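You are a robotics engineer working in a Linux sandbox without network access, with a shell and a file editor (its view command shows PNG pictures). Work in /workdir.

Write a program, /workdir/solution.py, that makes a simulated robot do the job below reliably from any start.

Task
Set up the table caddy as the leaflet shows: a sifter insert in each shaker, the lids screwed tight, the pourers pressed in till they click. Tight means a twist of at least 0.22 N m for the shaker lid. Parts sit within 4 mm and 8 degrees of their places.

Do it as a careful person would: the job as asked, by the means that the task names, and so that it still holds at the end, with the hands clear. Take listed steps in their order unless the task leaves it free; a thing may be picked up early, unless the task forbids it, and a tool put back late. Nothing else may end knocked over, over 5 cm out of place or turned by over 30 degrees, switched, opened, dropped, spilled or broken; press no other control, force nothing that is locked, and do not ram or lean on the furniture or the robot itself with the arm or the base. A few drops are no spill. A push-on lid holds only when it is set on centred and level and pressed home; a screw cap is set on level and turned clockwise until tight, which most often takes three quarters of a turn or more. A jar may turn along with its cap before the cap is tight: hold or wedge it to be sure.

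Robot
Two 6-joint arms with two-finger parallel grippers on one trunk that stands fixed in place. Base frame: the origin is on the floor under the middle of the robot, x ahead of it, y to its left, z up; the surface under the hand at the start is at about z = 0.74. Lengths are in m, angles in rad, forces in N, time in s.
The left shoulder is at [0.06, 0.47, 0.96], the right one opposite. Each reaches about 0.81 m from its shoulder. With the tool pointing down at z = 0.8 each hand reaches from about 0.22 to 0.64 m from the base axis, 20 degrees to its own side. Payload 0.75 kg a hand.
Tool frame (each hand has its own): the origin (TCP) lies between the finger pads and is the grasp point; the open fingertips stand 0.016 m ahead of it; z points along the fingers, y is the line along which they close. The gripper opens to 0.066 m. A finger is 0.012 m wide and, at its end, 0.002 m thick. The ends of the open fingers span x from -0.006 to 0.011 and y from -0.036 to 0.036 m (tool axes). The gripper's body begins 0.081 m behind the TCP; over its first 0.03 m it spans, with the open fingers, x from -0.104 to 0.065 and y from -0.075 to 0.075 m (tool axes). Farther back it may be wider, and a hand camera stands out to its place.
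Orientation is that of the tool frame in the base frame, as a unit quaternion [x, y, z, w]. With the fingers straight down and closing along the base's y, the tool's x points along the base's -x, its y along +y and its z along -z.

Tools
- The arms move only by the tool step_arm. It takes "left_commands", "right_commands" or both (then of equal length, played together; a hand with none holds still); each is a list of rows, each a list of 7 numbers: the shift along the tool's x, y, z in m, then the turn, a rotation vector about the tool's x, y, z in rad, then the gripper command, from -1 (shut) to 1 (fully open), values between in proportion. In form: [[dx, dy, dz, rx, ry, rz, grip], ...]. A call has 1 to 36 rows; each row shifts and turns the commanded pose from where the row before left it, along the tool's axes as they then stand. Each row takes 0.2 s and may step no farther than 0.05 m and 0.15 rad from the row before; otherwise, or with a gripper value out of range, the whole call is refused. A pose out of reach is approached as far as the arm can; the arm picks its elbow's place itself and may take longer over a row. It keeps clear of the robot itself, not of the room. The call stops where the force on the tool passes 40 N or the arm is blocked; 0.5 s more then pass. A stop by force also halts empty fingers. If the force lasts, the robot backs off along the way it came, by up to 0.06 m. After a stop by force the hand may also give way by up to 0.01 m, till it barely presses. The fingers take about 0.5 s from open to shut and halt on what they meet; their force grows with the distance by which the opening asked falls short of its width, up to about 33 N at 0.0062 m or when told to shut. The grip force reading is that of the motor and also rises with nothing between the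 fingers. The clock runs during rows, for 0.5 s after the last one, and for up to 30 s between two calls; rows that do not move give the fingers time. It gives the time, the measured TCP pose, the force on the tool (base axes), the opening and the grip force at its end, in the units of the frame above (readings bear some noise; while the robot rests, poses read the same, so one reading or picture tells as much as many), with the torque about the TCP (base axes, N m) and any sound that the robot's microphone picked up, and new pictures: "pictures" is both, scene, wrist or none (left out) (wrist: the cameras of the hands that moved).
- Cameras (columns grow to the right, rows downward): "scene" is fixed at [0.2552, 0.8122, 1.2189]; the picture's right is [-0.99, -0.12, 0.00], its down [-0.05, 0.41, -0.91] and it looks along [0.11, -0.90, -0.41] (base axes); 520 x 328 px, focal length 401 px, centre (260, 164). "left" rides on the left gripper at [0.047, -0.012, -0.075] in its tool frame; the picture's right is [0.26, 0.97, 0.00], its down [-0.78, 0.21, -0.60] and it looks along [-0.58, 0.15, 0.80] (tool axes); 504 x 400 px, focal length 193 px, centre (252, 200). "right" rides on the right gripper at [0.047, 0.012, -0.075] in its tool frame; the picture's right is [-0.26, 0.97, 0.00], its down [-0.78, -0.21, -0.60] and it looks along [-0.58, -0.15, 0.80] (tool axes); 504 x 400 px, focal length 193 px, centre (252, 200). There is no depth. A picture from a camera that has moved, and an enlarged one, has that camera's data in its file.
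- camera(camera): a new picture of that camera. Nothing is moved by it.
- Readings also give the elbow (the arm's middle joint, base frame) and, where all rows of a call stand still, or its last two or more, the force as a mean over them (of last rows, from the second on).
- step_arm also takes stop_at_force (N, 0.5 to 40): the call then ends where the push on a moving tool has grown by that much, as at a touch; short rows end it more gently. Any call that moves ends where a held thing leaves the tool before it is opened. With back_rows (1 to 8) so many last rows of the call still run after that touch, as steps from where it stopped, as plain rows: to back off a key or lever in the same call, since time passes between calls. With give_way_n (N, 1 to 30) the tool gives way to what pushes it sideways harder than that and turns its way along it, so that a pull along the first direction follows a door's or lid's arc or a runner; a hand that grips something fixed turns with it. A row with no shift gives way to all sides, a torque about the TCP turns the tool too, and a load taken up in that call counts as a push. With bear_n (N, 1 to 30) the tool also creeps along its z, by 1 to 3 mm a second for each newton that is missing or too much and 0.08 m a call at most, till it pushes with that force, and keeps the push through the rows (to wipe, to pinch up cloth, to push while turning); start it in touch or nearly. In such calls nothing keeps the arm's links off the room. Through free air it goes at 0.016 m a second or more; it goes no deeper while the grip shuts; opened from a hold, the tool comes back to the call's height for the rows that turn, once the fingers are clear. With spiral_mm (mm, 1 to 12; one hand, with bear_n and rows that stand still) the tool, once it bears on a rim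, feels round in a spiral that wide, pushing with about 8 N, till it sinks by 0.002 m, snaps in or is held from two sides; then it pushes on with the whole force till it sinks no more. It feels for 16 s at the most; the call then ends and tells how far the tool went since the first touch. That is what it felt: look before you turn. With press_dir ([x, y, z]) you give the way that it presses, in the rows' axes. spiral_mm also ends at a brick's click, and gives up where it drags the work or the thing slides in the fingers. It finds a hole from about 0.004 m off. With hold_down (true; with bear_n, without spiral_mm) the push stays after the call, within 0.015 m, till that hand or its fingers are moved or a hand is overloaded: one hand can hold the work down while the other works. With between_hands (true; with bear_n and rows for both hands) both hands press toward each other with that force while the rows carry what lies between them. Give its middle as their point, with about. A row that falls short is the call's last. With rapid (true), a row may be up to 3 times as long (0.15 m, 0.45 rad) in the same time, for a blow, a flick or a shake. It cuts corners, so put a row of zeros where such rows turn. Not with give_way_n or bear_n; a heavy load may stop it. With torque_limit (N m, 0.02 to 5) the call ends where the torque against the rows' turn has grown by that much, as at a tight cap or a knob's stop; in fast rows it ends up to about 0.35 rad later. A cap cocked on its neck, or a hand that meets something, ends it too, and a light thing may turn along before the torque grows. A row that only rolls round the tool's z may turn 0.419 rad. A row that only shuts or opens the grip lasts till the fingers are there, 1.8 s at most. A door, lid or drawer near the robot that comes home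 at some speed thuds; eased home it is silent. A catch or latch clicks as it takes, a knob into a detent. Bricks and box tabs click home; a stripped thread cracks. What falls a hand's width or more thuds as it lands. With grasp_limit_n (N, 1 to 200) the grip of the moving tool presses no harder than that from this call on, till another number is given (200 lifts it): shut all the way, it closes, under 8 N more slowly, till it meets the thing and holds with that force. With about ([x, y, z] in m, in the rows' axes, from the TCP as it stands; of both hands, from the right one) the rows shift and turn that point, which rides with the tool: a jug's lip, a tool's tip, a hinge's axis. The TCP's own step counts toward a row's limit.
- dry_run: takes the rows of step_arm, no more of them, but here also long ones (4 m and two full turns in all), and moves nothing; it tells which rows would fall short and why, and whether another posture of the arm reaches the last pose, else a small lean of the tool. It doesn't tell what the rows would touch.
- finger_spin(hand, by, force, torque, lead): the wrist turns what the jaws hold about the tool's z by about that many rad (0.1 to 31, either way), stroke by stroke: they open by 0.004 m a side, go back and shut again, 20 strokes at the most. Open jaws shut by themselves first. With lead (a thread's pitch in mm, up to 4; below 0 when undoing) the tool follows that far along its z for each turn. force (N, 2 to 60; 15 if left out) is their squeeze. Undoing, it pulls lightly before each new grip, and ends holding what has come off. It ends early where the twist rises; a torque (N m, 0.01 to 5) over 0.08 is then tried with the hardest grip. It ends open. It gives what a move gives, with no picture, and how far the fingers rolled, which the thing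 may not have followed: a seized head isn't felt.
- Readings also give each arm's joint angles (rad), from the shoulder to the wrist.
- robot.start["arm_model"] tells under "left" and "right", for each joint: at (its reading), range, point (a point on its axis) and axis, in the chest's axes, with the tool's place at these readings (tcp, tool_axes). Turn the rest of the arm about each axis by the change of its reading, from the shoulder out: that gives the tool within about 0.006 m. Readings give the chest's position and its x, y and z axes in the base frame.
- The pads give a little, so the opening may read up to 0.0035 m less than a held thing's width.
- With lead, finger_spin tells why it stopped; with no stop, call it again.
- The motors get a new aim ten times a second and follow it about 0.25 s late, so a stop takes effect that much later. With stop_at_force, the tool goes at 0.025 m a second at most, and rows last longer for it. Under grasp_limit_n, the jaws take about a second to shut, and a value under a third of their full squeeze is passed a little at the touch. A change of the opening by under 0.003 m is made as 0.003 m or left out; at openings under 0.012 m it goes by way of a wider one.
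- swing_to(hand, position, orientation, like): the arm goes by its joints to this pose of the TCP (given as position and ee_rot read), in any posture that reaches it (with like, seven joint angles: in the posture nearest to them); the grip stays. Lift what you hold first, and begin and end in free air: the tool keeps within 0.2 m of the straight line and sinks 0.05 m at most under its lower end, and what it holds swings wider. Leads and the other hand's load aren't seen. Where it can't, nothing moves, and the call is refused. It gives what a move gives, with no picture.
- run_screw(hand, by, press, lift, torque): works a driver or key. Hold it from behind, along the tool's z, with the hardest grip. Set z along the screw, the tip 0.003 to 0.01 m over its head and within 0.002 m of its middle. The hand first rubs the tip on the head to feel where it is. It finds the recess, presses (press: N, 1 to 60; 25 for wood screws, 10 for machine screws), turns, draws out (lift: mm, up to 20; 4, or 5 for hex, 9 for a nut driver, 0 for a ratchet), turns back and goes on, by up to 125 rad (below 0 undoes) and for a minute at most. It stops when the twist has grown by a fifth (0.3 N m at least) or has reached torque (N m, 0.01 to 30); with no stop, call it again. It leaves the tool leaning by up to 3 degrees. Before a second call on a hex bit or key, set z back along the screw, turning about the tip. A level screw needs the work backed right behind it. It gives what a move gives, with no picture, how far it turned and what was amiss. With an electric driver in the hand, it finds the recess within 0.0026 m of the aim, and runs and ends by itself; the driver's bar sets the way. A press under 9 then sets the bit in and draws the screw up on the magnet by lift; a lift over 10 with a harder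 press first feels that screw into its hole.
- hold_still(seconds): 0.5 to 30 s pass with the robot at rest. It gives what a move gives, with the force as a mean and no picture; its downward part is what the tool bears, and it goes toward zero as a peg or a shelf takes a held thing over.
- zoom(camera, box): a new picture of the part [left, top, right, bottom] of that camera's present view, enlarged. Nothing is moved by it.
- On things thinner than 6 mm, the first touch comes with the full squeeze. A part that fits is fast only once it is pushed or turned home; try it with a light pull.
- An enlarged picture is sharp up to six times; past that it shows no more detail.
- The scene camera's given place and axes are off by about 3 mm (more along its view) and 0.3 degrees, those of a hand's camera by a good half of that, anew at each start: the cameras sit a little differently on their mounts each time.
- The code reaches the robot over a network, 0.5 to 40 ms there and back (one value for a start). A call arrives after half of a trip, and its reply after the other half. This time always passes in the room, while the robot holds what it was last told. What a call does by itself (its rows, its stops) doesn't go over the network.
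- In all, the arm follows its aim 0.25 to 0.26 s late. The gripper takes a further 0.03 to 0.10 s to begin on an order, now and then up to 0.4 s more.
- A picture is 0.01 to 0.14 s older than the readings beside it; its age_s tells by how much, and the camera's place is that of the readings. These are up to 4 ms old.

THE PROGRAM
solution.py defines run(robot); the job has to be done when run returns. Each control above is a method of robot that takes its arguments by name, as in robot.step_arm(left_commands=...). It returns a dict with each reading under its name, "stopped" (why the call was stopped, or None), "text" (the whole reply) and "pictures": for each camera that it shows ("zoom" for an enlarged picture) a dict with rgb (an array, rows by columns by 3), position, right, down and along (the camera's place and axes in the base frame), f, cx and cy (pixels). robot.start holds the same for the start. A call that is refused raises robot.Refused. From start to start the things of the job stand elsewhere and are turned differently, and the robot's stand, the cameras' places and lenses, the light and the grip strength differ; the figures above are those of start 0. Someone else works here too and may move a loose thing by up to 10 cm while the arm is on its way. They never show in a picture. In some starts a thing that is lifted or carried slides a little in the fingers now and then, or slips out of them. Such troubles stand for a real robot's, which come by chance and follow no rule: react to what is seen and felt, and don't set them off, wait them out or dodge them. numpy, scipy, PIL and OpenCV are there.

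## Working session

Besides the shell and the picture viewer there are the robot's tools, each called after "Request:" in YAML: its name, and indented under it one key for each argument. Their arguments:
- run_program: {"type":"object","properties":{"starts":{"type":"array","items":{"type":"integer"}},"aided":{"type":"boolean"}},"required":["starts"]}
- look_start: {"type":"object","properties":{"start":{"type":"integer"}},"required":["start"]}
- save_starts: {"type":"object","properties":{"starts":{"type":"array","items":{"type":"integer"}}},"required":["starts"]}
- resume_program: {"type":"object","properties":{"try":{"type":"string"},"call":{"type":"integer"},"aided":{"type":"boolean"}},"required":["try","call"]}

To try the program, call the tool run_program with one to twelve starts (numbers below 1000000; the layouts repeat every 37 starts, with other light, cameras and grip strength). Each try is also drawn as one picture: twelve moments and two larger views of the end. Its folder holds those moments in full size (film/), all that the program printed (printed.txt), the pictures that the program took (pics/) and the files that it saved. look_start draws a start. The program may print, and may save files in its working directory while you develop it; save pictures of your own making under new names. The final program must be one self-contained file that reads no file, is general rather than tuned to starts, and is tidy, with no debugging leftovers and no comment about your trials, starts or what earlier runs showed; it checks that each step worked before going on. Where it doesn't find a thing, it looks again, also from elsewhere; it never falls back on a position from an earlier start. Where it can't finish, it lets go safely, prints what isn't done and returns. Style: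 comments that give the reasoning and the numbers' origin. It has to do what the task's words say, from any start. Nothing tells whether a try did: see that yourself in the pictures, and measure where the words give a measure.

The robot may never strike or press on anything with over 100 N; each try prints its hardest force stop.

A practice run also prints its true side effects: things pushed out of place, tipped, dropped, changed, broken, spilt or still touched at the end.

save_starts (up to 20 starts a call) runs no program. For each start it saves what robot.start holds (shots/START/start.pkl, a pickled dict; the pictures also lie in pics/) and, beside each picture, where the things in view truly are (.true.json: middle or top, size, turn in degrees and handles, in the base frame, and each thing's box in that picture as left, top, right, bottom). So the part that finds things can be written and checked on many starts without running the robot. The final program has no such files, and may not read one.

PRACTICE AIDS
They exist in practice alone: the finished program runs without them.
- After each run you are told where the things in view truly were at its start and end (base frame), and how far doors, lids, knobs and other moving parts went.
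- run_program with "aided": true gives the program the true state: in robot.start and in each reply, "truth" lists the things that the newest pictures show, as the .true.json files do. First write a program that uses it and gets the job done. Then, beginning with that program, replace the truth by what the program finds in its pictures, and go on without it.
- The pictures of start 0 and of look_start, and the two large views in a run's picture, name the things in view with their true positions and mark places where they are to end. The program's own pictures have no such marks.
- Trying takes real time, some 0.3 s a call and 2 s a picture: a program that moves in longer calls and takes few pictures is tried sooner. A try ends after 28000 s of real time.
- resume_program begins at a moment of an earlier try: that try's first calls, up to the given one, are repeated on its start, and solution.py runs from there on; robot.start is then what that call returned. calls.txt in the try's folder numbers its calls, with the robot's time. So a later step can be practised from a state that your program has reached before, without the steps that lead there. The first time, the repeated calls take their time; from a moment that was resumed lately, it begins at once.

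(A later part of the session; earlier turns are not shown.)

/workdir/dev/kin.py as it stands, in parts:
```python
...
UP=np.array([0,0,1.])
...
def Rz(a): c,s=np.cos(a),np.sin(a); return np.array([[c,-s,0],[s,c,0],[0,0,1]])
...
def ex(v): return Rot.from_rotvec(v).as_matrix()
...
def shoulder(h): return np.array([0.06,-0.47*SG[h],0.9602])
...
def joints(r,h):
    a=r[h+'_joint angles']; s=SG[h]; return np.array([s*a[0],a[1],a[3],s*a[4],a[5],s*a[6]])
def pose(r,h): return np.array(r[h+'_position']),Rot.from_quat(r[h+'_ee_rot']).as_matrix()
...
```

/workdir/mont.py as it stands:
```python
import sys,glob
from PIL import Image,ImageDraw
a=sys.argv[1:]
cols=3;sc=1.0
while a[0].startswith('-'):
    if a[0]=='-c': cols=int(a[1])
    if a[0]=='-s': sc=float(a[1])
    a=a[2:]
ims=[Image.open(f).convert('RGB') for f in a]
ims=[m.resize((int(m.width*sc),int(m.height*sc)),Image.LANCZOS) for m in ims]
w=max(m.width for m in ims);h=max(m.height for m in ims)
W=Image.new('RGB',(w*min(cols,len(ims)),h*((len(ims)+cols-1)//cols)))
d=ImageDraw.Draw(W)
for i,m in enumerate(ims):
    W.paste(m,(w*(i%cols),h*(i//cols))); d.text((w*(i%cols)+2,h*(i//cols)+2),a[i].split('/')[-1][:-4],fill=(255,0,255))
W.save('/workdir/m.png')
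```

Request:
run_program:
  starts: [0,4,19]

```text
start 0: the program ran to its end; ended at 136 s after 91 calls; force stops 0; side effects: none; picture: runs/005_start0/film.png
truly, at the start (base frame, m): wooden caddy block middle [0.475, -0.07, 0.768], turned -90.0 degrees; chilli flakes shaker middle [0.545, 0.257, 0.793], turned -90.0 degrees; sifter insert middle [0.465, 0.257, 0.76], turned -90.0 degrees; oregano shaker middle [0.545, 0.121, 0.793], turned -90.0 degrees; sifter insert middle [0.481, 0.107, 0.76], turned 2.0 degrees; hard cheese shaker middle [0.369, 0.124, 0.793], turned -110.0 degrees; sifter insert middle [0.309, 0.238, 0.76], turned 98.0 degrees; salt shaker middle [0.469, 0.314, 0.793], turned 168.0 degrees; sifter insert middle [0.604, 0.26, 0.76], turned 99.0 degrees; olive oil cruet middle [0.603, -0.369, 0.815], turned 180.0 degrees; chilli oil cruet middle [0.56, -0.596, 0.762], turned -91.0 degrees; vinegar cruet middle [0.553, -0.289, 0.815], turned 76.0 degrees; toothpick pot middle [0.508, -0.273, 0.787], turned -31.0 degrees; table card middle [0.453, -0.4, 0.808], turned -90.0 degrees; shaker lid middle [0.296, 0.118, 0.764], turned -103.0 degrees; shaker lid middle [0.276, -0.026, 0.76], turned 131.0 degrees
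truly, at the end (base frame, m): wooden caddy block middle [0.475, -0.07, 0.768], turned -90.0 degrees; chilli flakes shaker middle [0.545, 0.257, 0.793], turned -90.0 degrees; sifter insert middle [0.465, 0.257, 0.76], turned -90.0 degrees; oregano shaker middle [0.545, 0.121, 0.793], turned -90.0 degrees; sifter insert middle [0.481, 0.107, 0.76], turned 2.0 degrees; hard cheese shaker middle [0.369, 0.124, 0.793], turned -110.0 degrees; sifter insert middle [0.309, 0.238, 0.76], turned 98.0 degrees; salt shaker middle [0.469, 0.314, 0.793], turned 168.0 degrees; sifter insert middle [0.604, 0.26, 0.76], turned 99.0 degrees; olive oil cruet middle [0.603, -0.369, 0.815], turned 180.0 degrees; chilli oil cruet middle [0.56, -0.596, 0.762], turned -91.0 degrees; vinegar cruet middle [0.553, -0.289, 0.815], turned 76.0 degrees; toothpick pot middle [0.508, -0.273, 0.787], turned -31.0 degrees; table card middle [0.453, -0.4, 0.808], turned -90.0 degrees; shaker lid middle [0.296, 0.118, 0.764], turned -103.0 degrees; shaker lid middle [0.276, -0.026, 0.76], turned 131.0 degrees
0.01   0.004]
right 21 sim 0.9 wall 0.7 pic 0.6 [-0.0019  0.0001  0.0016] [ 0.001 -0.008  0.007  0.008 -0.005 -0.005]
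right 22 sim 3.2 wall 1.8 pic 0.6 [ 0.0027 -0.0016 -0.009 ] [-0.008  0.022 -0.012  0.014  0.007 -0.017]
left 1 sim 72.0 wall 2.3 pic 0.7 [-0.0065  0.0002  0.0019] [-0.01  -0.012  0.016  0.001  0.004 -0.006]
left 2 sim 2.6 wall 1.8 pic 0.8 [ 0.0004  0.0009 -0.0149] [-0.002  0.033 -0.015  0.005  0.009  0.005]
left 3 sim 1.8 wall 1.4 pic 0.6 [ 0.0007 -0.0002 -0.0088] [ 0.001  0.021 -0.007 -0.001  0.002  0.004]
left 4 sim 2.5 wall 1.4 pic 0.6 [-0.0023  0.0015  0.0018] [-0.    -0.008  0.008 -0.004  0.004 -0.005]
left 5 sim 3.0 wall 1.6 pic 0.9 [ 0.0004 -0.0003 -0.011 ] [-0.002  0.025 -0.01   0.006  0.005 -0.008]
left 6 sim 2.4 wall 1.4 pic 0.6 [-0.0005  0.0015 -0.0142] [ 0.001  0.024  0.003 -0.003 -0.002  0.005]
left 7 sim 2.0 wall 1.2 pic 0.6 [ 0.0005  0.0003 -0.0086] [ 0.001  0.022 -0.011  0.003  0.009 -0.002]
left 8 sim 6.4 wall 3.5 pic 0.8 [0.0009 0.0024 0.0023] [ 0.003 -0.006  0.003 -0.002  0.002  0.008]
left 9 sim 5.8 wall 3.0 pic 0.7 [-0.0001  0.0008  0.0017] [-0.    -0.001  0.     0.003  0.004 -0.005]
left 10 sim 2.0 wall 1.2 pic 0.6 [ 0.0022  0.0006 -0.0122] [ 0.004  0.028 -0.012 -0.001  0.005  0.008]
left 11 sim 1.0 wall 0.7 pic 0.6 [0.0011 0.002  0.0019] [ 0.002 -0.006  0.005  0.004 -0.004 -0.003]
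left 12 sim 3.1 wall 1.7 pic 0.7 [-0.0002 -0.0002 -0.0104] [ 0.     0.023 -0.006 -0.001  0.004  0.   ]
left 13 sim 4.2 wall 2.5 pic 0.5 [0.0004 0.0021 0.0027] [ 0.003 -0.007  0.001  0.002  0.005  0.006]
left 14 sim 3.1 wall 1.6 pic 0.7 [-0.0004  0.0009  0.0023] [-0.001 -0.006  0.     0.005  0.003  0.006]
left 15 sim 2.6 wall 1.4 pic 0.6 [0.0005 0.0006 0.0021] [ 0.001 -0.001 -0.007 -0.003  0.006  0.002]
left 16 sim 2.0 wall 1.2 pic 0.6 [0.0012 0.0019 0.0021] [ 0.004 -0.006  0.006  0.001 -0.001 -0.002]
left 17 sim 2.5 wall 1.3 pic 0.7 [ 0.0011  0.0002 -0.0108] [ 0.004  0.027 -0.014 -0.005  0.006  0.012]
left 18 sim 3.4 wall 1.9 pic 0.6 [-0.0006  0.0004 -0.0094] [-0.001  0.019 -0.003  0.006  0.005  0.   ]
left 19 sim 2.4 wall 1.4 pic 0.6 [0.0007 0.0018 0.0022] [ 0.002 -0.007  0.006  0.001 -0.002  0.006]
left 20 sim 3.6 wall 2.2 pic 0.8 [ 0.0001 -0.0003 -0.012 ] [ 0.001  0.024 -0.009  0.002  0.008  0.005]
left 21 sim 1.6 wall 0.9 pic 0.6 [-0.0017 -0.0001  0.0014] [-0.001 -0.004  0.001 -0.007  0.004  0.005]
left 22 sim 1.2 wall 0.6 pic 0.6 [ 0.0006  0.0025 -0.0067] [ 0.002  0.005  0.013  0.007 -0.008 -0.002]
1798232419.4035132 1798232532.4335523

start 4: the program ran to its end; ended at 133 s after 91 calls; force stops 0; side effects: none; picture: runs/005_start4/film.png
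truly, at the start (base frame, m): wooden caddy block middle [0.475, -0.02, 0.768], turned -90.0 degrees; chilli flakes shaker middle [0.545, 0.307, 0.793], turned -90.0 degrees; sifter insert middle [0.487, 0.309, 0.76], turned -3.0 degrees; oregano shaker middle [0.545, 0.171, 0.793], turned -90.0 degrees; sifter insert middle [0.446, 0.203, 0.76], turned 21.0 degrees; hard cheese shaker middle [0.513, 0.389, 0.793], turned -16.0 degrees; sifter insert middle [0.275, 0.289, 0.754], turned 165.0 degrees; salt shaker middle [0.545, 0.239, 0.793], turned -90.0 degrees; sifter insert middle [0.372, 0.353, 0.76], turned 31.0 degrees; olive oil cruet middle [0.537, -0.425, 0.815], turned -24.0 degrees; chilli oil cruet middle [0.697, -0.235, 0.762], turned -76.0 degrees; vinegar cruet middle [0.541, -0.217, 0.815], turned -16.0 degrees; toothpick pot middle [0.417, -0.455, 0.785], turned -107.0 degrees; table card middle [0.453, -0.35, 0.808], turned -90.0 degrees; shaker lid middle [0.313, 0.19, 0.764], turned 150.0 degrees; shaker lid middle [0.385, 0.171, 0.764], turned -90.0 degrees
truly, at the end (base frame, m): wooden caddy block middle [0.475, -0.02, 0.768], turned -90.0 degrees; chilli flakes shaker middle [0.545, 0.307, 0.793], turned -90.0 degrees; sifter insert middle [0.487, 0.309, 0.76], turned -3.0 degrees; oregano shaker middle [0.545, 0.171, 0.793], turned -90.0 degrees; sifter insert middle [0.446, 0.203, 0.76], turned 21.0 degrees; hard cheese shaker middle [0.513, 0.389, 0.793], turned -16.0 degrees; sifter insert middle [0.275, 0.289, 0.754], turned 165.0 degrees; salt shaker middle [0.545, 0.239, 0.793], turned -90.0 degrees; sifter insert middle [0.372, 0.353, 0.76], turned 31.0 degrees; olive oil cruet middle [0.537, -0.425, 0.815], turned -24.0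 degrees; chilli oil cruet middle [0.697, -0.235, 0.762], turned -76.0 degrees; vinegar cruet middle [0.541, -0.217, 0.815], turned -16.0 degrees; toothpick pot middle [0.417, -0.455, 0.785], turned -107.0 degrees; table card middle [0.453, -0.35, 0.808], turned -90.0 degrees; shaker lid middle [0.313, 0.19, 0.764], turned 150.0 degrees; shaker lid middle [0.385, 0.171, 0.764], turned -90.0 degrees
0.008  0.005]
right 21 sim 0.9 wall 0.7 pic 0.6 [-0.0028 -0.0001  0.0026] [ 0.002 -0.013  0.013  0.004 -0.009 -0.003]
right 22 sim 3.1 wall 1.7 pic 0.6 [ 0.002  -0.0012 -0.0092] [-0.003  0.023 -0.012  0.003  0.01  -0.008]
left 1 sim 70.7 wall 2.7 pic 0.6 [-0.0045 -0.0022  0.0007] [-0.005  0.007 -0.017 -0.01   0.014 -0.001]
left 2 sim 2.4 wall 1.4 pic 0.8 [-0.0001  0.0002 -0.0156] [ 0.002  0.035 -0.016 -0.005  0.009  0.009]
left 3 sim 1.7 wall 0.9 pic 0.6 [ 0.0021 -0.0003 -0.0084] [ 0.002  0.027 -0.017  0.005  0.012  0.001]
left 4 sim 2.4 wall 1.4 pic 0.6 [-0.0017  0.0025  0.001 ] [ 0.003 -0.008  0.008 -0.008  0.005 -0.003]
left 5 sim 2.9 wall 1.7 pic 0.7 [-0.0008 -0.0009 -0.0123] [-0.002  0.025 -0.007 -0.001  0.003 -0.009]
left 6 sim 2.3 wall 1.3 pic 0.6 [-0.0004  0.0016 -0.0144] [ 0.003  0.024  0.001 -0.008  0.001  0.005]
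left 7 sim 2.0 wall 1.1 pic 0.7 [ 0.0011  0.0004 -0.0103] [ 0.003  0.024 -0.008  0.001  0.004 -0.003]
left 8 sim 6.3 wall 3.5 pic 0.8 [0.0001 0.0025 0.0002] [ 0.003 -0.004  0.003 -0.008  0.004  0.01 ]
left 9 sim 5.8 wall 3.4 pic 0.7 [-0.0007  0.0003  0.0009] [ 0.001 -0.001  0.    -0.008  0.002  0.003]
left 10 sim 1.9 wall 1.2 pic 0.6 [ 0.0026  0.0019 -0.0131] [ 0.008  0.028 -0.01  -0.008  0.006  0.011]
left 11 sim 0.9 wall 0.7 pic 0.6 [0.     0.0022 0.0017] [ 0.002 -0.011  0.012  0.    -0.007 -0.003]
left 12 sim 2.9 wall 1.4 pic 0.7 [-0.0013 -0.001  -0.0117] [ 0.     0.024 -0.008 -0.007  0.007 -0.003]
left 13 sim 4.2 wall 2.5 pic 0.6 [0.0014 0.0022 0.0018] [ 0.007 -0.005  0.001 -0.008  0.004  0.008]
left 14 sim 2.9 wall 1.5 pic 0.7 [-0.0008  0.0006  0.0018] [ 0.    -0.003 -0.004 -0.002  0.006  0.006]
left 15 sim 2.6 wall 1.6 pic 0.6 [-0.0003  0.0007  0.0015] [ 0.001 -0.001 -0.005 -0.008  0.008  0.002]
left 16 sim 1.9 wall 1.3 pic 0.6 [0.0008 0.0008 0.002 ] [ 0.002 -0.002 -0.    -0.003  0.001 -0.002]
left 17 sim 2.4 wall 1.6 pic 0.7 [ 0.0017  0.001  -0.0121] [ 0.006  0.027 -0.01  -0.011  0.004  0.011]
left 18 sim 3.4 wall 2.0 pic 0.5 [ 0.0001  0.0001 -0.0115] [ 0.002  0.024 -0.009 -0.008  0.006  0.009]
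left 19 sim 2.3 wall 1.2 pic 0.6 [0.0008 0.0025 0.001 ] [ 0.007 -0.004  0.004 -0.009  0.002  0.009]
left 20 sim 3.5 wall 2.3 pic 0.7 [ 0.     -0.001  -0.0125] [-0.001  0.028 -0.012  0.002  0.011  0.   ]
left 21 sim 1.6 wall 0.9 pic 0.6 [-0.0013  0.0002  0.001 ] [ 0.003 -0.005  0.004 -0.013 -0.003  0.003]
left 22 sim 1.1 wall 0.8 pic 0.6 [-0.0008 -0.0004 -0.0038] [ 0.     0.003  0.006 -0.004 -0.008 -0.003]
1798232421.228413 1798232531.87793

start 19: the program ran to its end; ended at 134 s after 91 calls; force stops 0; side effects: none; picture: runs/005_start19/film.png
truly, at the start (base frame, m): wooden caddy block middle [0.475, -0.02, 0.768], turned -90.0 degrees; chilli flakes shaker middle [0.545, 0.307, 0.793], turned -90.0 degrees; sifter insert middle [0.465, 0.307, 0.76], turned -90.0 degrees; oregano shaker middle [0.545, 0.171, 0.793], turned -90.0 degrees; sifter insert middle [0.455, 0.214, 0.76], turned 165.0 degrees; hard cheese shaker middle [0.479, 0.376, 0.793], turned -179.0 degrees; sifter insert middle [0.299, 0.22, 0.76], turned -80.0 degrees; salt shaker middle [0.545, 0.239, 0.793], turned -90.0 degrees; sifter insert middle [0.298, 0.415, 0.76], turned 86.0 degrees; olive oil cruet middle [0.291, -0.263, 0.815], turned -144.0 degrees; chilli oil cruet middle [0.525, -0.449, 0.815], turned 106.0 degrees; vinegar cruet middle [0.6, -0.436, 0.815], turned 48.0 degrees; toothpick pot middle [0.359, -0.447, 0.785], turned -154.0 degrees; table card middle [0.453, -0.35, 0.808], turned -90.0 degrees; shaker lid middle [0.307, 0.089, 0.764], turned 91.0 degrees; shaker lid middle [0.277, -0.045, 0.761], turned 64.0 degrees
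truly, at the end (base frame, m): wooden caddy block middle [0.475, -0.02, 0.768], turned -90.0 degrees; chilli flakes shaker middle [0.545, 0.307, 0.793], turned -90.0 degrees; sifter insert middle [0.465, 0.307, 0.76], turned -90.0 degrees; oregano shaker middle [0.545, 0.171, 0.793], turned -90.0 degrees; sifter insert middle [0.455, 0.214, 0.76], turned 165.0 degrees; hard cheese shaker middle [0.479, 0.376, 0.793], turned -179.0 degrees; sifter insert middle [0.299, 0.22, 0.76], turned -80.0 degrees; salt shaker middle [0.545, 0.239, 0.793], turned -90.0 degrees; sifter insert middle [0.298, 0.415, 0.76], turned 86.0 degrees; olive oil cruet middle [0.291, -0.263, 0.815], turned -144.0 degrees; chilli oil cruet middle [0.525, -0.449, 0.815], turned 106.0 degrees; vinegar cruet middle [0.6, -0.436, 0.815], turned 48.0 degrees; toothpick pot middle [0.359, -0.447, 0.785], turned -154.0 degrees; table card middle [0.453, -0.35, 0.808], turned -90.0 degrees; shaker lid middle [0.307, 0.089, 0.764], turned 91.0 degrees; shaker lid middle [0.277, -0.045, 0.761], turned 64.0 degrees
08 -0.003]
right 21 sim 1.1 wall 0.7 pic 0.5 [-0.0012 -0.001   0.0023] [-0.001 -0.008  0.006  0.006 -0.    -0.003]
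right 22 sim 3.3 wall 2.0 pic 0.7 [ 0.0016 -0.0007 -0.0088] [-0.003  0.022 -0.012  0.003  0.01  -0.005]
left 1 sim 71.5 wall 2.6 pic 0.7 [-0.0043 -0.0011 -0.0027] [-0.008  0.01  -0.012  0.001  0.014 -0.001]
left 2 sim 2.3 wall 1.4 pic 0.8 [ 0.0019  0.0012 -0.0149] [-0.002  0.038 -0.025  0.012  0.016  0.007]
left 3 sim 1.7 wall 1.0 pic 0.6 [ 0.0013 -0.0008 -0.0091] [-0.001  0.025 -0.014  0.01   0.005 -0.001]
left 4 sim 2.4 wall 1.4 pic 0.5 [-0.0015  0.0017 -0.0004] [ 0.002 -0.005  0.007 -0.006  0.004 -0.001]
left 5 sim 2.9 wall 1.6 pic 0.8 [ 0.0004 -0.0006 -0.0112] [-0.002  0.026 -0.016  0.009  0.01  -0.006]
left 6 sim 2.4 wall 1.3 pic 0.6 [-0.0011  0.0019 -0.0146] [ 0.001  0.023  0.006 -0.006 -0.004  0.005]
left 7 sim 2.0 wall 1.2 pic 0.6 [ 0.0003 -0.     -0.0091] [-0.001  0.021 -0.006  0.003  0.004 -0.   ]
left 8 sim 6.1 wall 3.4 pic 0.8 [-0.0006  0.0027  0.0002] [ 0.002 -0.006  0.006 -0.001  0.004  0.008]
left 9 sim 6.0 wall 3.5 pic 0.7 [-0.0005  0.0006  0.001 ] [-0.    -0.    -0.005  0.001  0.007 -0.   ]
left 10 sim 1.9 wall 1.2 pic 0.5 [ 0.0011  0.0006 -0.0101] [ 0.001  0.023 -0.008  0.001  0.006  0.006]
left 11 sim 1.0 wall 0.6 pic 0.6 [0.0013 0.0034 0.0012] [ 0.004 -0.006  0.005  0.004  0.001  0.002]
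left 12 sim 2.9 wall 1.7 pic 0.8 [ 0.0001 -0.0004 -0.0103] [ 0.     0.026 -0.015  0.006  0.014 -0.005]
left 13 sim 4.1 wall 2.1 pic 0.5 [0.0015 0.002  0.0005] [ 0.005 -0.003  0.004 -0.001 -0.003  0.008]
left 14 sim 3.1 wall 1.7 pic 0.7 [-0.0004  0.0023  0.0014] [ 0.    -0.006  0.005  0.005  0.003  0.004]
left 15 sim 2.5 wall 1.3 pic 0.6 [0.0009 0.0012 0.0004] [ 0.001  0.003 -0.008 -0.001  0.011 -0.003]
left 16 sim 1.9 wall 1.0 pic 0.6 [0.0017 0.0018 0.0014] [ 0.002  0.001 -0.007  0.006  0.006 -0.003]
left 17 sim 2.4 wall 1.6 pic 0.7 [ 0.001   0.0001 -0.0104] [ 0.002  0.027 -0.015  0.     0.009  0.011]
left 18 sim 3.4 wall 2.1 pic 0.6 [ 0.0009  0.0014 -0.0098] [ 0.004  0.021 -0.005 -0.001  0.006  0.005]
left 19 sim 2.4 wall 1.3 pic 0.6 [0.001  0.0024 0.0018] [ 0.003 -0.004 -0.     0.001  0.003  0.007]
left 20 sim 3.5 wall 2.1 pic 0.8 [ 0.0006  0.     -0.0115] [-0.001  0.026 -0.014  0.011  0.015  0.003]
left 21 sim 1.5 wall 1.0 pic 0.7 [-0.0015  0.0018  0.0006] [ 0.001 -0.005  0.006 -0.005  0.003  0.003]
left 22 sim 1.2 wall 0.8 pic 0.6 [-0.0001  0.0022 -0.0037] [ 0.     0.     0.011  0.007 -0.005  0.004]
1798232417.8561244 1798232528.9892974
```

```bash
cd /workdir; ls runs; tail -n 3 runs/005*/printed.txt
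```

```text
003_start0
004_start0
005_start0
005_start19
005_start4
==> runs/005_start0/printed.txt <==
left 21 sim 1.6 wall 0.9 pic 0.6 [-0.0017 -0.0001  0.0014] [-0.001 -0.004  0.001 -0.007  0.004  0.005]
left 22 sim 1.2 wall 0.6 pic 0.6 [ 0.0006  0.0025 -0.0067] [ 0.002  0.005  0.013  0.007 -0.008 -0.002]
1798232419.4035132 1798232532.4335523

==> runs/005_start19/printed.txt <==
left 21 sim 1.5 wall 1.0 pic 0.7 [-0.0015  0.0018  0.0006] [ 0.001 -0.005  0.006 -0.005  0.003  0.003]
left 22 sim 1.2 wall 0.8 pic 0.6 [-0.0001  0.0022 -0.0037] [ 0.     0.     0.011  0.007 -0.005  0.004]
1798232417.8561244 1798232528.9892974

==> runs/005_start4/printed.txt <==
left 21 sim 1.6 wall 0.9 pic 0.6 [-0.0013  0.0002  0.001 ] [ 0.003 -0.005  0.004 -0.013 -0.003  0.003]
left 22 sim 1.1 wall 0.8 pic 0.6 [-0.0008 -0.0004 -0.0038] [ 0.     0.003  0.006 -0.004 -0.008 -0.003]
1798232421.228413 1798232531.87793
```

```bash
cd /workdir; ls runs/005_start0/pics/*.png | wc -l; python3 mont.py -c 4 -s 0.8 $(ls runs/005_start0/pics/*.png | sed -n '4,11p;27,34p')
```

```text
47
```

View /workdir/m.png

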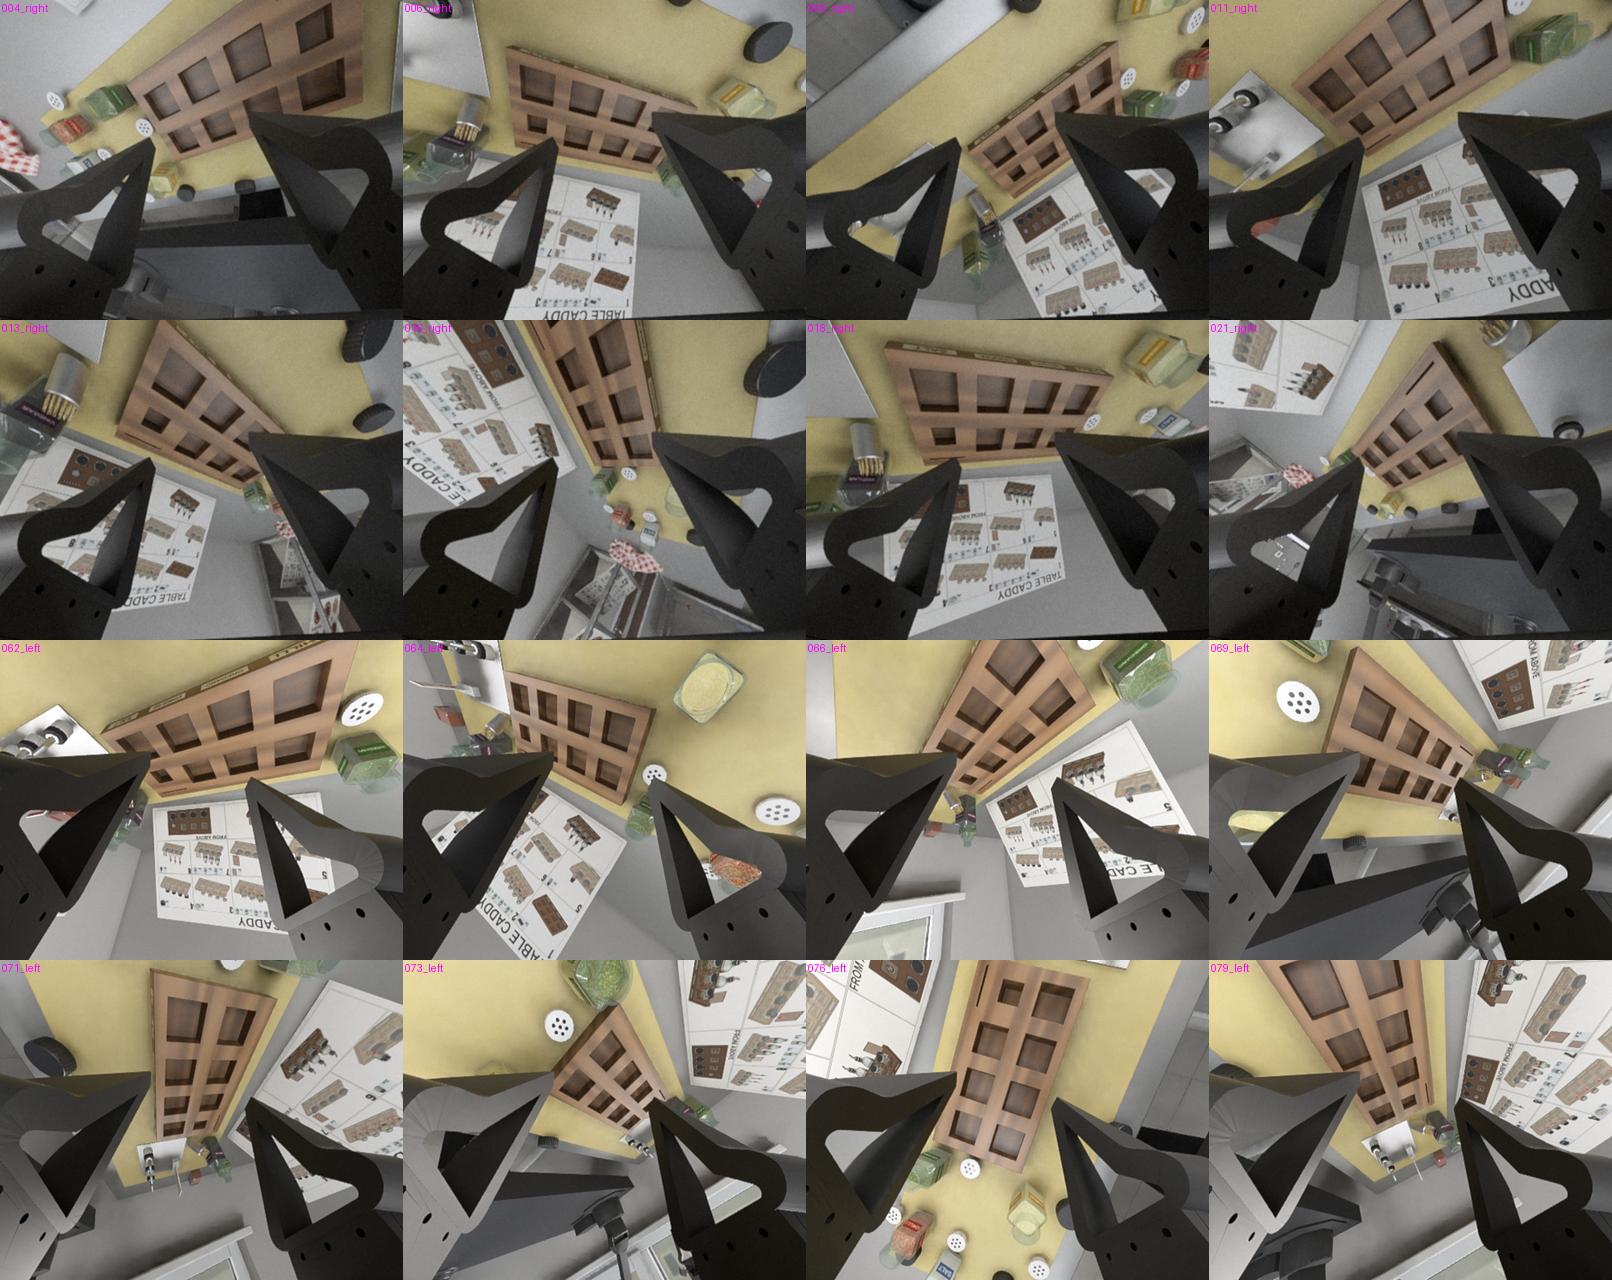

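```bash
cd /workdir/dev; cat > vis.py <<'E'
import numpy as np,cv2,json
from PIL import Image
class Pic:
    def __init__(s,d):
        s.rgb=d['rgb'];s.c=np.array(d['position'],float);M=np.array([d['right'],d['down'],d['along']],float).T
        u,_,v=np.linalg.svd(M);s.R=u@v;s.f=d['f'];s.cx=d['cx'];s.cy=d['cy']
    def proj(s,P):
        X=(np.asarray(P)-s.c)@s.R; return np.stack([s.f*X[...,0]/X[...,2]+s.cx-.5,s.f*X[...,1]/X[...,2]+s.cy-.5],-1)
    def ray(s,uv):
        uv=np.asarray(uv,float);return np.stack([(uv[...,0]+.5-s.cx)/s.f,(uv[...,1]+.5-s.cy)/s.f,np.ones(uv.shape[:-1])],-1)@s.R.T
    def at(s,uv,z):
        d=s.ray(uv);return s.c+d*((z-s.c[2])/d[...,2:3])
def load(f):
    d=json.load(open(f[:-4]+'.json'));d['rgb']=np.array(Image.open(f).convert('RGB'));return Pic(d)
def plane(p,o,ex,ey,n,m):
    g=np.array(o)+np.arange(n)[None,:,None]*np.array(ex)+np.arange(m)[:,None,None]*np.array(ey)
    uv=p.proj(g).astype('f4');return cv2.remap(p.rgb,uv[...,0],uv[...,1],cv2.INTER_CUBIC)
E
python3 -c "
from vis import *
import glob
fs=sorted(glob.glob('../runs/005_start0/pics/*.png'));fs=fs[2:3]+fs[3:10]+fs[27:35]
o=[]
for f in fs:
    p=load(f);im=plane(p,[0.475+.12,-0.07+.2,0.782],[0,-.001,0],[-.001,0,0],400,240).copy()
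    cv2.rectangle(im,(55,40),(345,200),(0,255,255),1);o.append(im)
Image.fromarray(np.vstack([np.hstack(o[i:i+4]) for i in range(0,16,4)])).save('../m.png')
"
```

```text
(no output)
```

View /workdir/m.png

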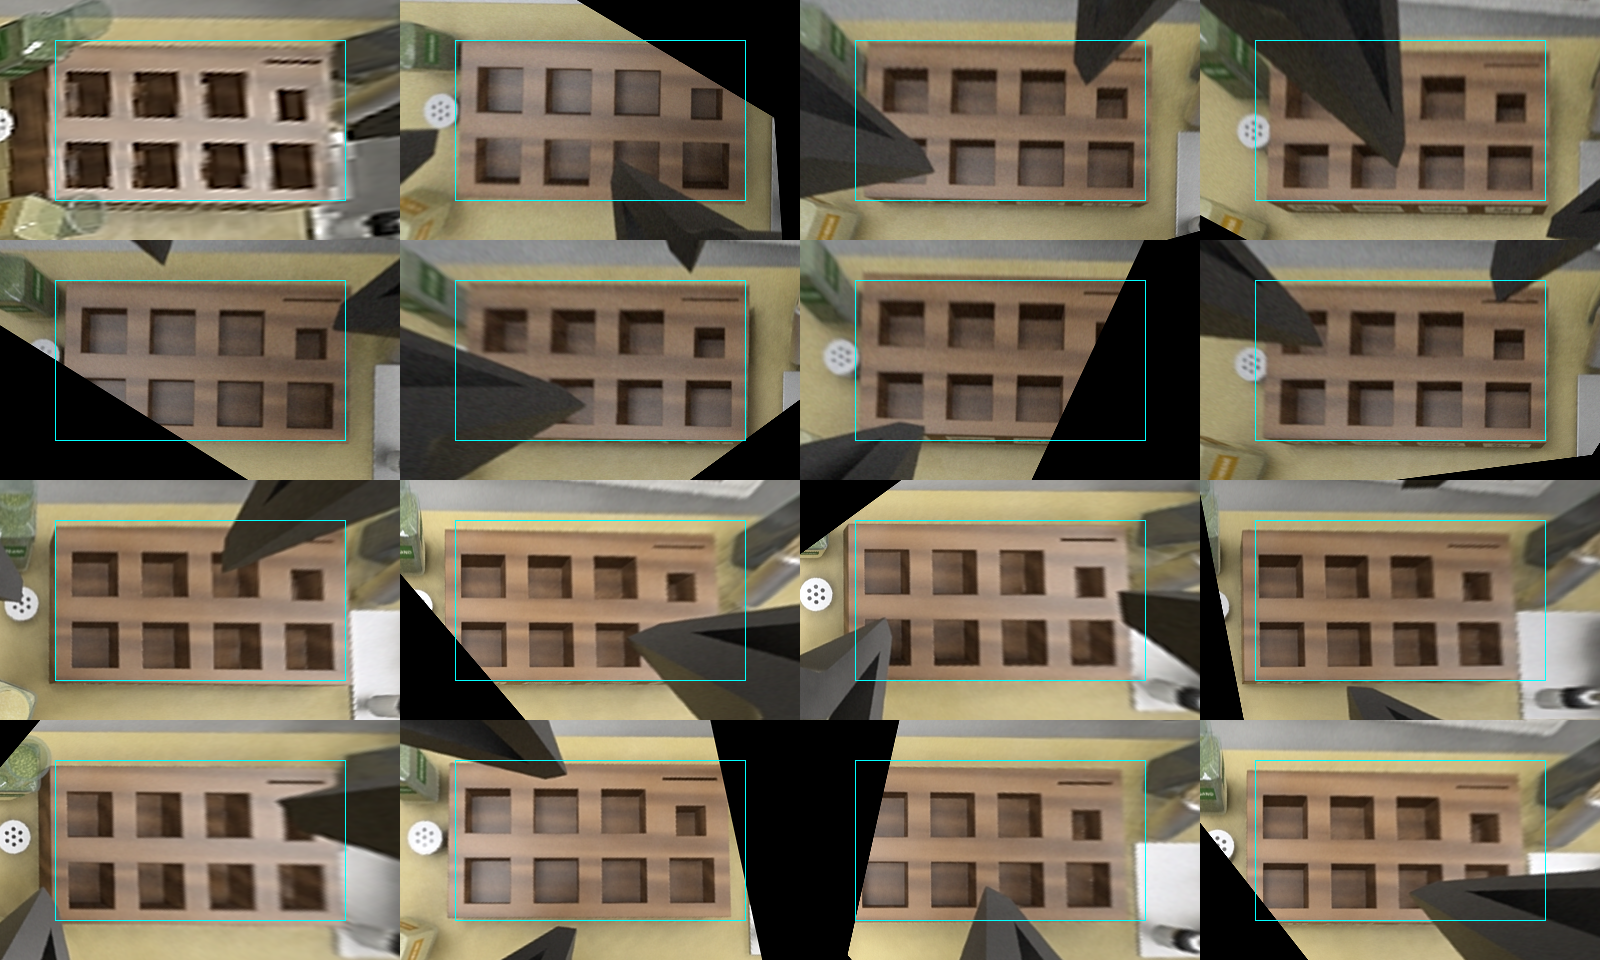

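```bash
cd /workdir/dev; cat > fit0.py <<'E'
from vis import *
from kin import *
import pickle,copy
from scipy.optimize import least_squares
# caddy frame: origin top middle; u along the long side (nominal: -y), v nominal +x
def rect(cx,cy,a,b,step=0.006,inside=1):
    P=[];N=[]
    for n,L,H in(((1,0),b,a),((-1,0),b,a),((0,1),a,b),((0,-1),a,b)):
        n=np.array(n);t=np.array([-n[1],n[0]]);k=max(1,int(round((L-0.004)/step)))
        for s in (np.arange(k)+.5)/k-.5:
            P.append([*(np.array([cx,cy])+n*H/2+t*s*(L-0.004)),0]);N.append([*(n*inside),0])
    return np.array(P),np.array(N)
def model(d,ref=None):
    pitch,vf,vb,w,tu,tv,tw,su,sv,sl,sw,L,W,ou,ov=d
    R=[(pitch*(i-1.5),vf,w,w) for i in range(4)]+[(pitch*(i-1.5),vb,w,w) for i in range(3)]+[(tu,tv,tw,tw),(su,sv,sl,sw),(ou,ov,L,W)]
    return R
D0=np.array([.068,-.04,.031,.046,.102,.018,.031,.102,.062,.058,.003,.28,.156,0,0])
R0=model(D0)
def pts(d):
    P=[];N=[];K=[]
    for i,(r,r0) in enumerate(zip(model(d),R0)):
        p,n=rect(0,0,r0[2],r0[3]);p=p*[r[2]/r0[2],r[3]/r0[3],1]+[r[0],r[1],0];P.append(p);N.append(n);K+=[i]*len(p)
    return np.vstack(P),np.vstack(N),np.array(K)
def moved(p,x):
    q=copy.copy(p);q.R=ex(x[3:])@p.R;q.c=p.c+x[:3];return q
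def snap(p,P,N,pol,reach):
    uv=p.proj(P);T=np.cross(N,UP);t=p.proj(P+T*1e-3)-uv;n=np.stack([t[:,1],-t[:,0]],1);n/=np.linalg.norm(n,axis=1)[:,None]
    n*=np.sign(((p.proj(P+N*1e-3)-uv)*n).sum(1))[:,None]
    s=np.arange(-reach-1,reach+1.01,.5);g=(uv[:,None]+n[:,None]*s[:,None]).astype('f4')
    v=cv2.remap(p.L,g[...,0],g[...,1],cv2.INTER_LINEAR);d=v[:,2:]-v[:,:-2]
    e=np.where(pol[:,None]>0,d.mean(2),np.linalg.norm(d,axis=2)/1.7)
    k=(e*np.exp(-.5*(s[1:-1]/reach)**2))[:,1:-1].argmax(1)+1;i=np.arange(len(P))
    a,b,c=e[i,k-1],e[i,k],e[i,k+1];off=s[1:-1][k]+.5*np.clip((a-c)/(2*(a-2*b+c)-1e-9),-1,1)
    m=cv2.remap(p.M,g[...,0],g[...,1],cv2.INTER_NEAREST).min(1)>0
    return uv+n*off[:,None],n,m&(b>0.03)&(((P-p.c)@p.R[:,2])>0.03)
def prep(p,h):
    p.L=np.log(cv2.GaussianBlur(p.rgb.astype('f4'),(0,0),.7)+15)
    M=np.ones((400,504),'u1')
    for poly in([(195,165),(198,200),(160,400),(0,400),(0,260),(40,235)],[(305,135),(504,135),(504,400),(420,400),(310,170)]):
        poly=np.array(poly)
        if h=='left':poly[:,0]=503-poly[:,0]
        cv2.fillPoly(M,[poly],0)
    p.M=M
def fit(p,o,d):
    P,N,K=pts(d);Rc=Rz(-np.pi/2);P=P@Rc.T+o;N=N@Rc.T;pol=(K<9)*1.
    best=None
    def sc(q):
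        a=q.proj(P+N*.002).astype('f4');b=q.proj(P-N*.002).astype('f4');f=lambda u,I:cv2.remap(I,u[None,:,0],u[None,:,1],cv2.INTER_LINEAR)[0]
        return (np.clip((f(a,p.L)-f(b,p.L)).mean(1),-.2,.2)*f(a,p.M)*f(b,p.M)*pol).sum()
    x=max((np.array([dx,dy,0,0,0,0]) for dx in np.arange(-.03,.031,.002) for dy in np.arange(-.03,.031,.002)),key=lambda x:sc(moved(p,x)))
    for reach in(6,4,3,2,2):
        tg,n,ok=snap(moved(p,x),P,N,pol,reach);ok&=K!=8
        r=least_squares(lambda x:np.r_[((moved(p,x).proj(P)-tg)*n).sum(1)[ok],x[:3]/.05],x,loss='cauchy',f_scale=reach/5,x_scale=.01);x=r.x
    tg,n,ok=snap(moved(p,x),P,N,pol,2)
    return x,tg,n,ok,np.median(abs(r.fun))
if __name__=='__main__':
    data=[];d=D0.copy()
    for st,y in((0,-.07),(4,-.02),(19,-.02)):
        for h,pc,Rc,r,pic in pickle.load(open(f'../runs/005_start{st}/log.pkl','rb')):
            p=Pic(pic);prep(p,h);data.append(dict(st=st,h=h,r=r,p=p,o=np.array([.475,y,.782]),pc=pc,Rc=Rc))
    for it in range(3):
        for e in data: e['x'],e['tg'],e['n'],e['ok'],e['m']=fit(e['p'],e['o'],d)
        G=[e for e in data if e['m']<.45 and e['ok'].sum()>120];print(len(G),np.median([e['m'] for e in data]))
        def res(z):
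            P=pts(z)[0]@Rz(-np.pi/2).T
            return np.concatenate([((moved(e['p'],e['x']).proj(P+e['o'])-e['tg'])*e['n']).sum(1)[e['ok']] for e in G])
        d=least_squares(res,d,loss='cauchy',f_scale=.4,x_scale=.01).x
        d*=0.068/d[0];d[[1,2,5,8]]-=d[14];d[14]=0
        print(np.round(d*1000,2))
    pickle.dump(data,open('data0.pkl','wb'))
    for e in data[:44]: print(e['h'],np.round(e['x'][:3]*1000,1),np.round(np.degrees(e['x'][3:]),2),e['ok'].sum(),round(e['m'],2))
E
time python3 fit0.py
```

```text
96 0.39774812571623164
[ 6.8000e+01 -4.0140e+01  2.9780e+01  4.5130e+01  1.0215e+02  2.0000e+01
  2.9930e+01  1.0244e+02  6.2840e+01  5.6180e+01  3.1200e+00  2.8066e+02
  1.5596e+02 -5.0000e-02  0.0000e+00]
128 0.22014785905638673
[ 6.8000e+01 -4.0380e+01  2.9370e+01  4.4930e+01  1.0211e+02  1.9930e+01
  2.9790e+01  1.0233e+02  6.2870e+01  5.5880e+01  3.3500e+00  2.8097e+02
  1.5582e+02 -6.0000e-02  0.0000e+00]
129 0.20046160527853957
[ 6.8000e+01 -4.0610e+01  2.9140e+01  4.4930e+01  1.0211e+02  1.9770e+01
  2.9830e+01  1.0230e+02  6.2780e+01  5.5850e+01  3.3800e+00  2.8111e+02
  1.5561e+02 -6.0000e-02  0.0000e+00]
right [ 0.6  1.5 -4.1] [ 0.47 -0.24  1.17] 280 0.26
right [ 2.3  2.  -4.4] [ 0.65 -0.45  1.41] 286 0.3
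right [ 2.5  4.4 -3.6] [ 0.25 -1.21  0.89] 279 0.28
right [ 0.6  2.7 -4.1] [ 0.59 -0.45  1.16] 304 0.23
right [ 2.   4.6 -3.7] [ 0.31 -0.72  0.9 ] 289 0.25
right [ 1.9  1.7 -4.6] [0.06 0.3  1.32] 254 0.27
right [-0.2  3.4 -3.8] [ 0.2  -1.29  0.94] 306 0.33
right [-0.4  3.9 -4.2] [ 0.07 -0.83  0.42] 325 0.23
right [ 0.5 -0.1 -3.3] [ 0.05 -0.48  1.29] 361 0.33
right [ 2.6  3.4 -4.2] [0.39 0.02 1.18] 315 0.23
right [ 0.3  3.  -3.9] [ 0.2  -1.28  0.78] 291 0.34
right [ 1.6  1.1 -4.2] [ 0.56 -0.43  1.19] 319 0.21
right [ 4.   2.9 -3.3] [0.62 0.24 1.14] 282 0.19
right [-0.4 -3.  -3.5] [ 0.43 -0.57  1.51] 357 0.35
right [ 1.6  1.6 -2.7] [ 0.22 -0.06  1.17] 278 0.2
right [ 3.   2.6 -4.6] [0.62 0.05 1.2 ] 290 0.22
right [ 2.9  3.5 -3.7] [ 0.49 -0.41  1.29] 280 0.26
right [ 2.3  4.1 -2.9] [ 0.02 -0.7   0.91] 317 0.23
right [ 2.1  1.6 -4.7] [ 0.6  -0.58  1.09] 342 0.29
right [ 0.1  3.6 -3.9] [ 0.33 -1.01  1.  ] 295 0.34
right [-0.2  0.4 -4.8] [ 0.69 -0.71  1.37] 285 0.32
right [ 1.1 -0.  -3.1] [ 0.13 -0.49  1.29] 351 0.28
left [-4.4 -7.3 -3.3] [-1.64 -2.24  0.02] 260 0.18
left [-3.3 -6.4 -4.6] [-1.22 -2.36 -0.02] 324 0.18
left [ -2.9 -10.1  -5.3] [ 0.98 -1.91  0.58] 316 0.27
left [-4.  -9.7 -4.2] [-1.33 -2.28 -0.17] 281 0.15
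left [ -4.9 -10.6  -0.5] [-0.25 -1.57  0.16] 324 0.17
left [ -3.8 -10.9  -2.8] [-1.28 -2.19 -0.5 ] 363 0.23
left [ -5.8 -10.7  -1.2] [ 0.21 -2.12  0.54] 324 0.28
left [-6.9 -6.9 -1.8] [-0.79 -1.71 -0.16] 324 0.15
left [-5.5 -9.2 -2.5] [-1.03 -2.15  0.18] 277 0.18
left [-3.5 -9.6 -3.7] [-0.91 -2.39  0.06] 287 0.17
left [-4.  -9.8 -4.9] [-0.48 -2.52  0.54] 321 0.16
left [ -5.9 -10.6  -0.1] [-0.56 -1.85 -0.02] 315 0.16
left [-5.2 -9.1 -6.4] [-1.01 -2.87 -0.02] 308 0.24
left [-4.4 -6.  -2.8] [-0.84 -1.79  0.07] 264 0.18
left [-6.4 -7.7 -5.3] [-1.14 -2.72  0.06] 319 0.34
left [ -4.1 -10.   -5. ] [-0.27 -2.52  0.62] 277 0.15
left [-4.6 -7.6 -3.9] [-1.26 -2.38 -0.36] 287 0.3
left [ -3.6 -10.9  -2.4] [-0.89 -2.21 -0.06] 359 0.17
left [-2.8 -9.5 -4.7] [-0.52 -2.3   0.09] 270 0.23
left [-5.5 -6.8 -4.6] [ 0.07 -1.73  0.59] 326 0.15
left [-5.8 -5.9 -1.1] [-1.55 -1.45 -0.65] 247 0.19
left [-3.2 -7.  -2.4] [-0.99 -1.85  0.09] 239 0.16
real	0m54.984s
user	0m55.886s
sys	0m1.614s
```

```bash
cd /workdir/dev; cat > reg0.py <<'E'
from fit0 import *
data=pickle.load(open('data0.pkl','rb'))
def axes(h,q):
    Z=Rz(q[0]); e=np.pi/2-BEND-q[1]; F=Z@Ry(q[1]+q[2]-np.pi/2);S=shoulder(h)
    el=S+Z@[L1*np.cos(e),0,L1*np.sin(e)]; w=el+F[:,0]*L2
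    G=F@Rx(q[3])@Ry(q[4])
    return [(S,UP),(S,Z[:,1]),(el,Z[:,1]),(w,F[:,0]),(w,G[:,1]),(w,G[:,0])],el,w
def feats(e,use):
    h=e['h'];p=e['p'];q=joints(e['r'],h);ax,el,w=axes(h,q);tp,R=pose(e['r'],h)
    J=np.array([np.r_[np.cross(a,p.c-o),a] for o,a in ax]).T
    ms=[((shoulder(h)+el)/2,.8,1),((el+w)/2,.9,2),(w+R[:,2]*.08,1.0,5)]
    tau=np.array([sum(m*9.8*np.cross(c-o,-UP)@a for c,m,k in ms if k>=j) for j,(o,a) in enumerate(ax)])
    qc=ik(h,e['pc'],e['Rc']);lag=qc-q
    cols=[J]
    if 'g' in use: cols.append((J*tau)[:,[1,2,3,4]]*.1)
    if 'b' in use: cols.append(J*np.tanh(e['dq']/.02))
    if 'l' in use: cols.append(J*lag*50)
    if 's' in use: cols.append(J*np.tanh(tau/.1))
    if 'k' in use: cols.append(J*(q-[.75*SG[h],.7,.8,0,1.2,0]))
    if 'h' in use: cols.append(np.block([[R,np.zeros((3,3))],[np.zeros((3,3)),R]])*.3)
    if 'w' in use: cols.append(np.eye(6)*.3)
    return np.hstack(cols)
np.set_printoptions(precision=2,suppress=True,linewidth=200)
for i,e in enumerate(data):
    e['dq']=joints(e['r'],e['h'])-joints(data[i-1]['r'],e['h'])
for use in ['','h','hw','gh','ghb','ghl','ghs','ghk','ghw','ghbkw']:
    out=[]
    for st in(0,4,19):
        for h in SG:
            G=[e for e in data if e['st']==st and e['h']==h and e['m']<.36]
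            W=np.r_[[1/.001]*3,[1/.004]*3]
            A=np.array([feats(e,use)*W[:,None] for e in G]);b=np.array([e['x']*W for e in G]);n=A.shape[2]
            def sol(A,b): A=A.reshape(-1,n);return np.linalg.solve(A.T@A+np.eye(n)/.02**2,A.T@b.ravel())
            r=np.array([b[i]-A[i]@sol(np.delete(A,i,0),np.delete(b,i,0)) for i in range(len(G))])/W
            out.append(r)
            if use in('h','ghb'): print('   ',st,h,np.degrees(sol(A,b)), np.degrees(np.linalg.norm([e['x'][3:] for e in G],axis=1).mean()))
    r=np.vstack(out);print(use,r[:,:3].std(0)*1000,np.degrees(r[:,3:].std(0)))
E
python3 reg0.py
```

```text
 [1.97 2.96 1.01] [0.17 0.3  0.17]
    0 left [-1.29 -0.66  0.86  1.73 -2.2  -1.62 -0.27  0.03  1.15 -0.54 -0.21 -0.45] 2.375723511155675
    0 right [ 0.07  0.05  0.15  0.16 -0.83 -1.01 -0.27  0.18  0.61 -0.37 -0.43 -0.34] 1.3835566267176582
    4 left [-1.62  0.39  0.15  4.09 -1.36  0.33 -0.8   0.22  1.45  0.59 -0.09  0.1 ] 4.96897821349398
    4 right [ 0.26  0.38 -0.47 -0.54 -0.33 -1.93 -0.27 -0.16  1.02 -0.22 -0.11 -0.63] 2.6865605981464085
    19 left [ 0.74  0.43 -0.55 -1.15  1.13  2.64 -0.72 -0.16  0.95  0.32 -0.75  0.85] 2.113910572281021
    19 right [-1.   -0.49  0.35  3.81 -1.24 -1.17 -0.53 -0.69  1.41 -0.12 -0.12 -0.3 ] 3.7641945271031267
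h [1.13 1.4  0.91] [0.15 0.27 0.13]
hw [1.12 1.32 0.91] [0.14 0.26 0.11]
gh [1.14 1.39 0.9 ] [0.15 0.26 0.13]
    0 left [-1.29 -1.14  0.48  1.75 -2.14 -1.64  0.37  0.96  0.42  0.05  0.04 -0.03 -0.09  0.   -0.07 -0.04 -0.29  0.02  1.34 -0.52 -0.21 -0.46] 2.375723511155675
    0 right [ 0.07  0.2  -0.07  0.15 -0.88 -0.97 -0.11  0.49 -0.12 -0.28 -0.04 -0.02 -0.07 -0.01 -0.02 -0.09 -0.23  0.15  0.52 -0.35 -0.41 -0.33] 1.3835566267176582
    4 left [-1.62 -0.01 -0.03  4.09 -1.4   0.32  0.46  0.34 -0.25 -0.09 -0.01 -0.04 -0.1   0.   -0.06 -0.04 -0.8   0.21  1.37  0.6  -0.1   0.1 ] 4.96897821349398
    4 right [ 0.26  0.66 -0.48 -0.54 -0.4  -1.92 -0.25  0.01 -0.45 -0.27 -0.05  0.01 -0.03 -0.01 -0.03 -0.01 -0.24 -0.18  0.91 -0.21 -0.08 -0.63] 2.6865605981464085
    19 left [ 0.74  0.6  -0.55 -1.15  1.13  2.64 -0.21  0.01 -0.32  0.19  0.03 -0.06 -0.08  0.05 -0.09 -0.02 -0.73 -0.16  1.01  0.3  -0.71  0.85] 2.113910572281021
    19 right [-1.   -0.47  0.12  3.8  -1.28 -1.15  0.01  0.59 -0.12 -0.3  -0.02 -0.02 -0.09 -0.04  0.02 -0.04 -0.51 -0.71  1.35 -0.1  -0.13 -0.29] 3.7641945271031267
ghb [1.12 1.39 0.9 ] [0.17 0.27 0.12]
ghl [1.12 1.34 0.9 ] [0.17 0.27 0.13]
ghs [1.16 1.38 0.89] [0.17 0.25 0.12]
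ghk [1.12 0.95 0.85] [0.18 0.24 0.14]
ghw [1.12 1.33 0.91] [0.14 0.25 0.11]
ghbkw [1.09 0.95 0.89] [0.16 0.24 0.13]
```

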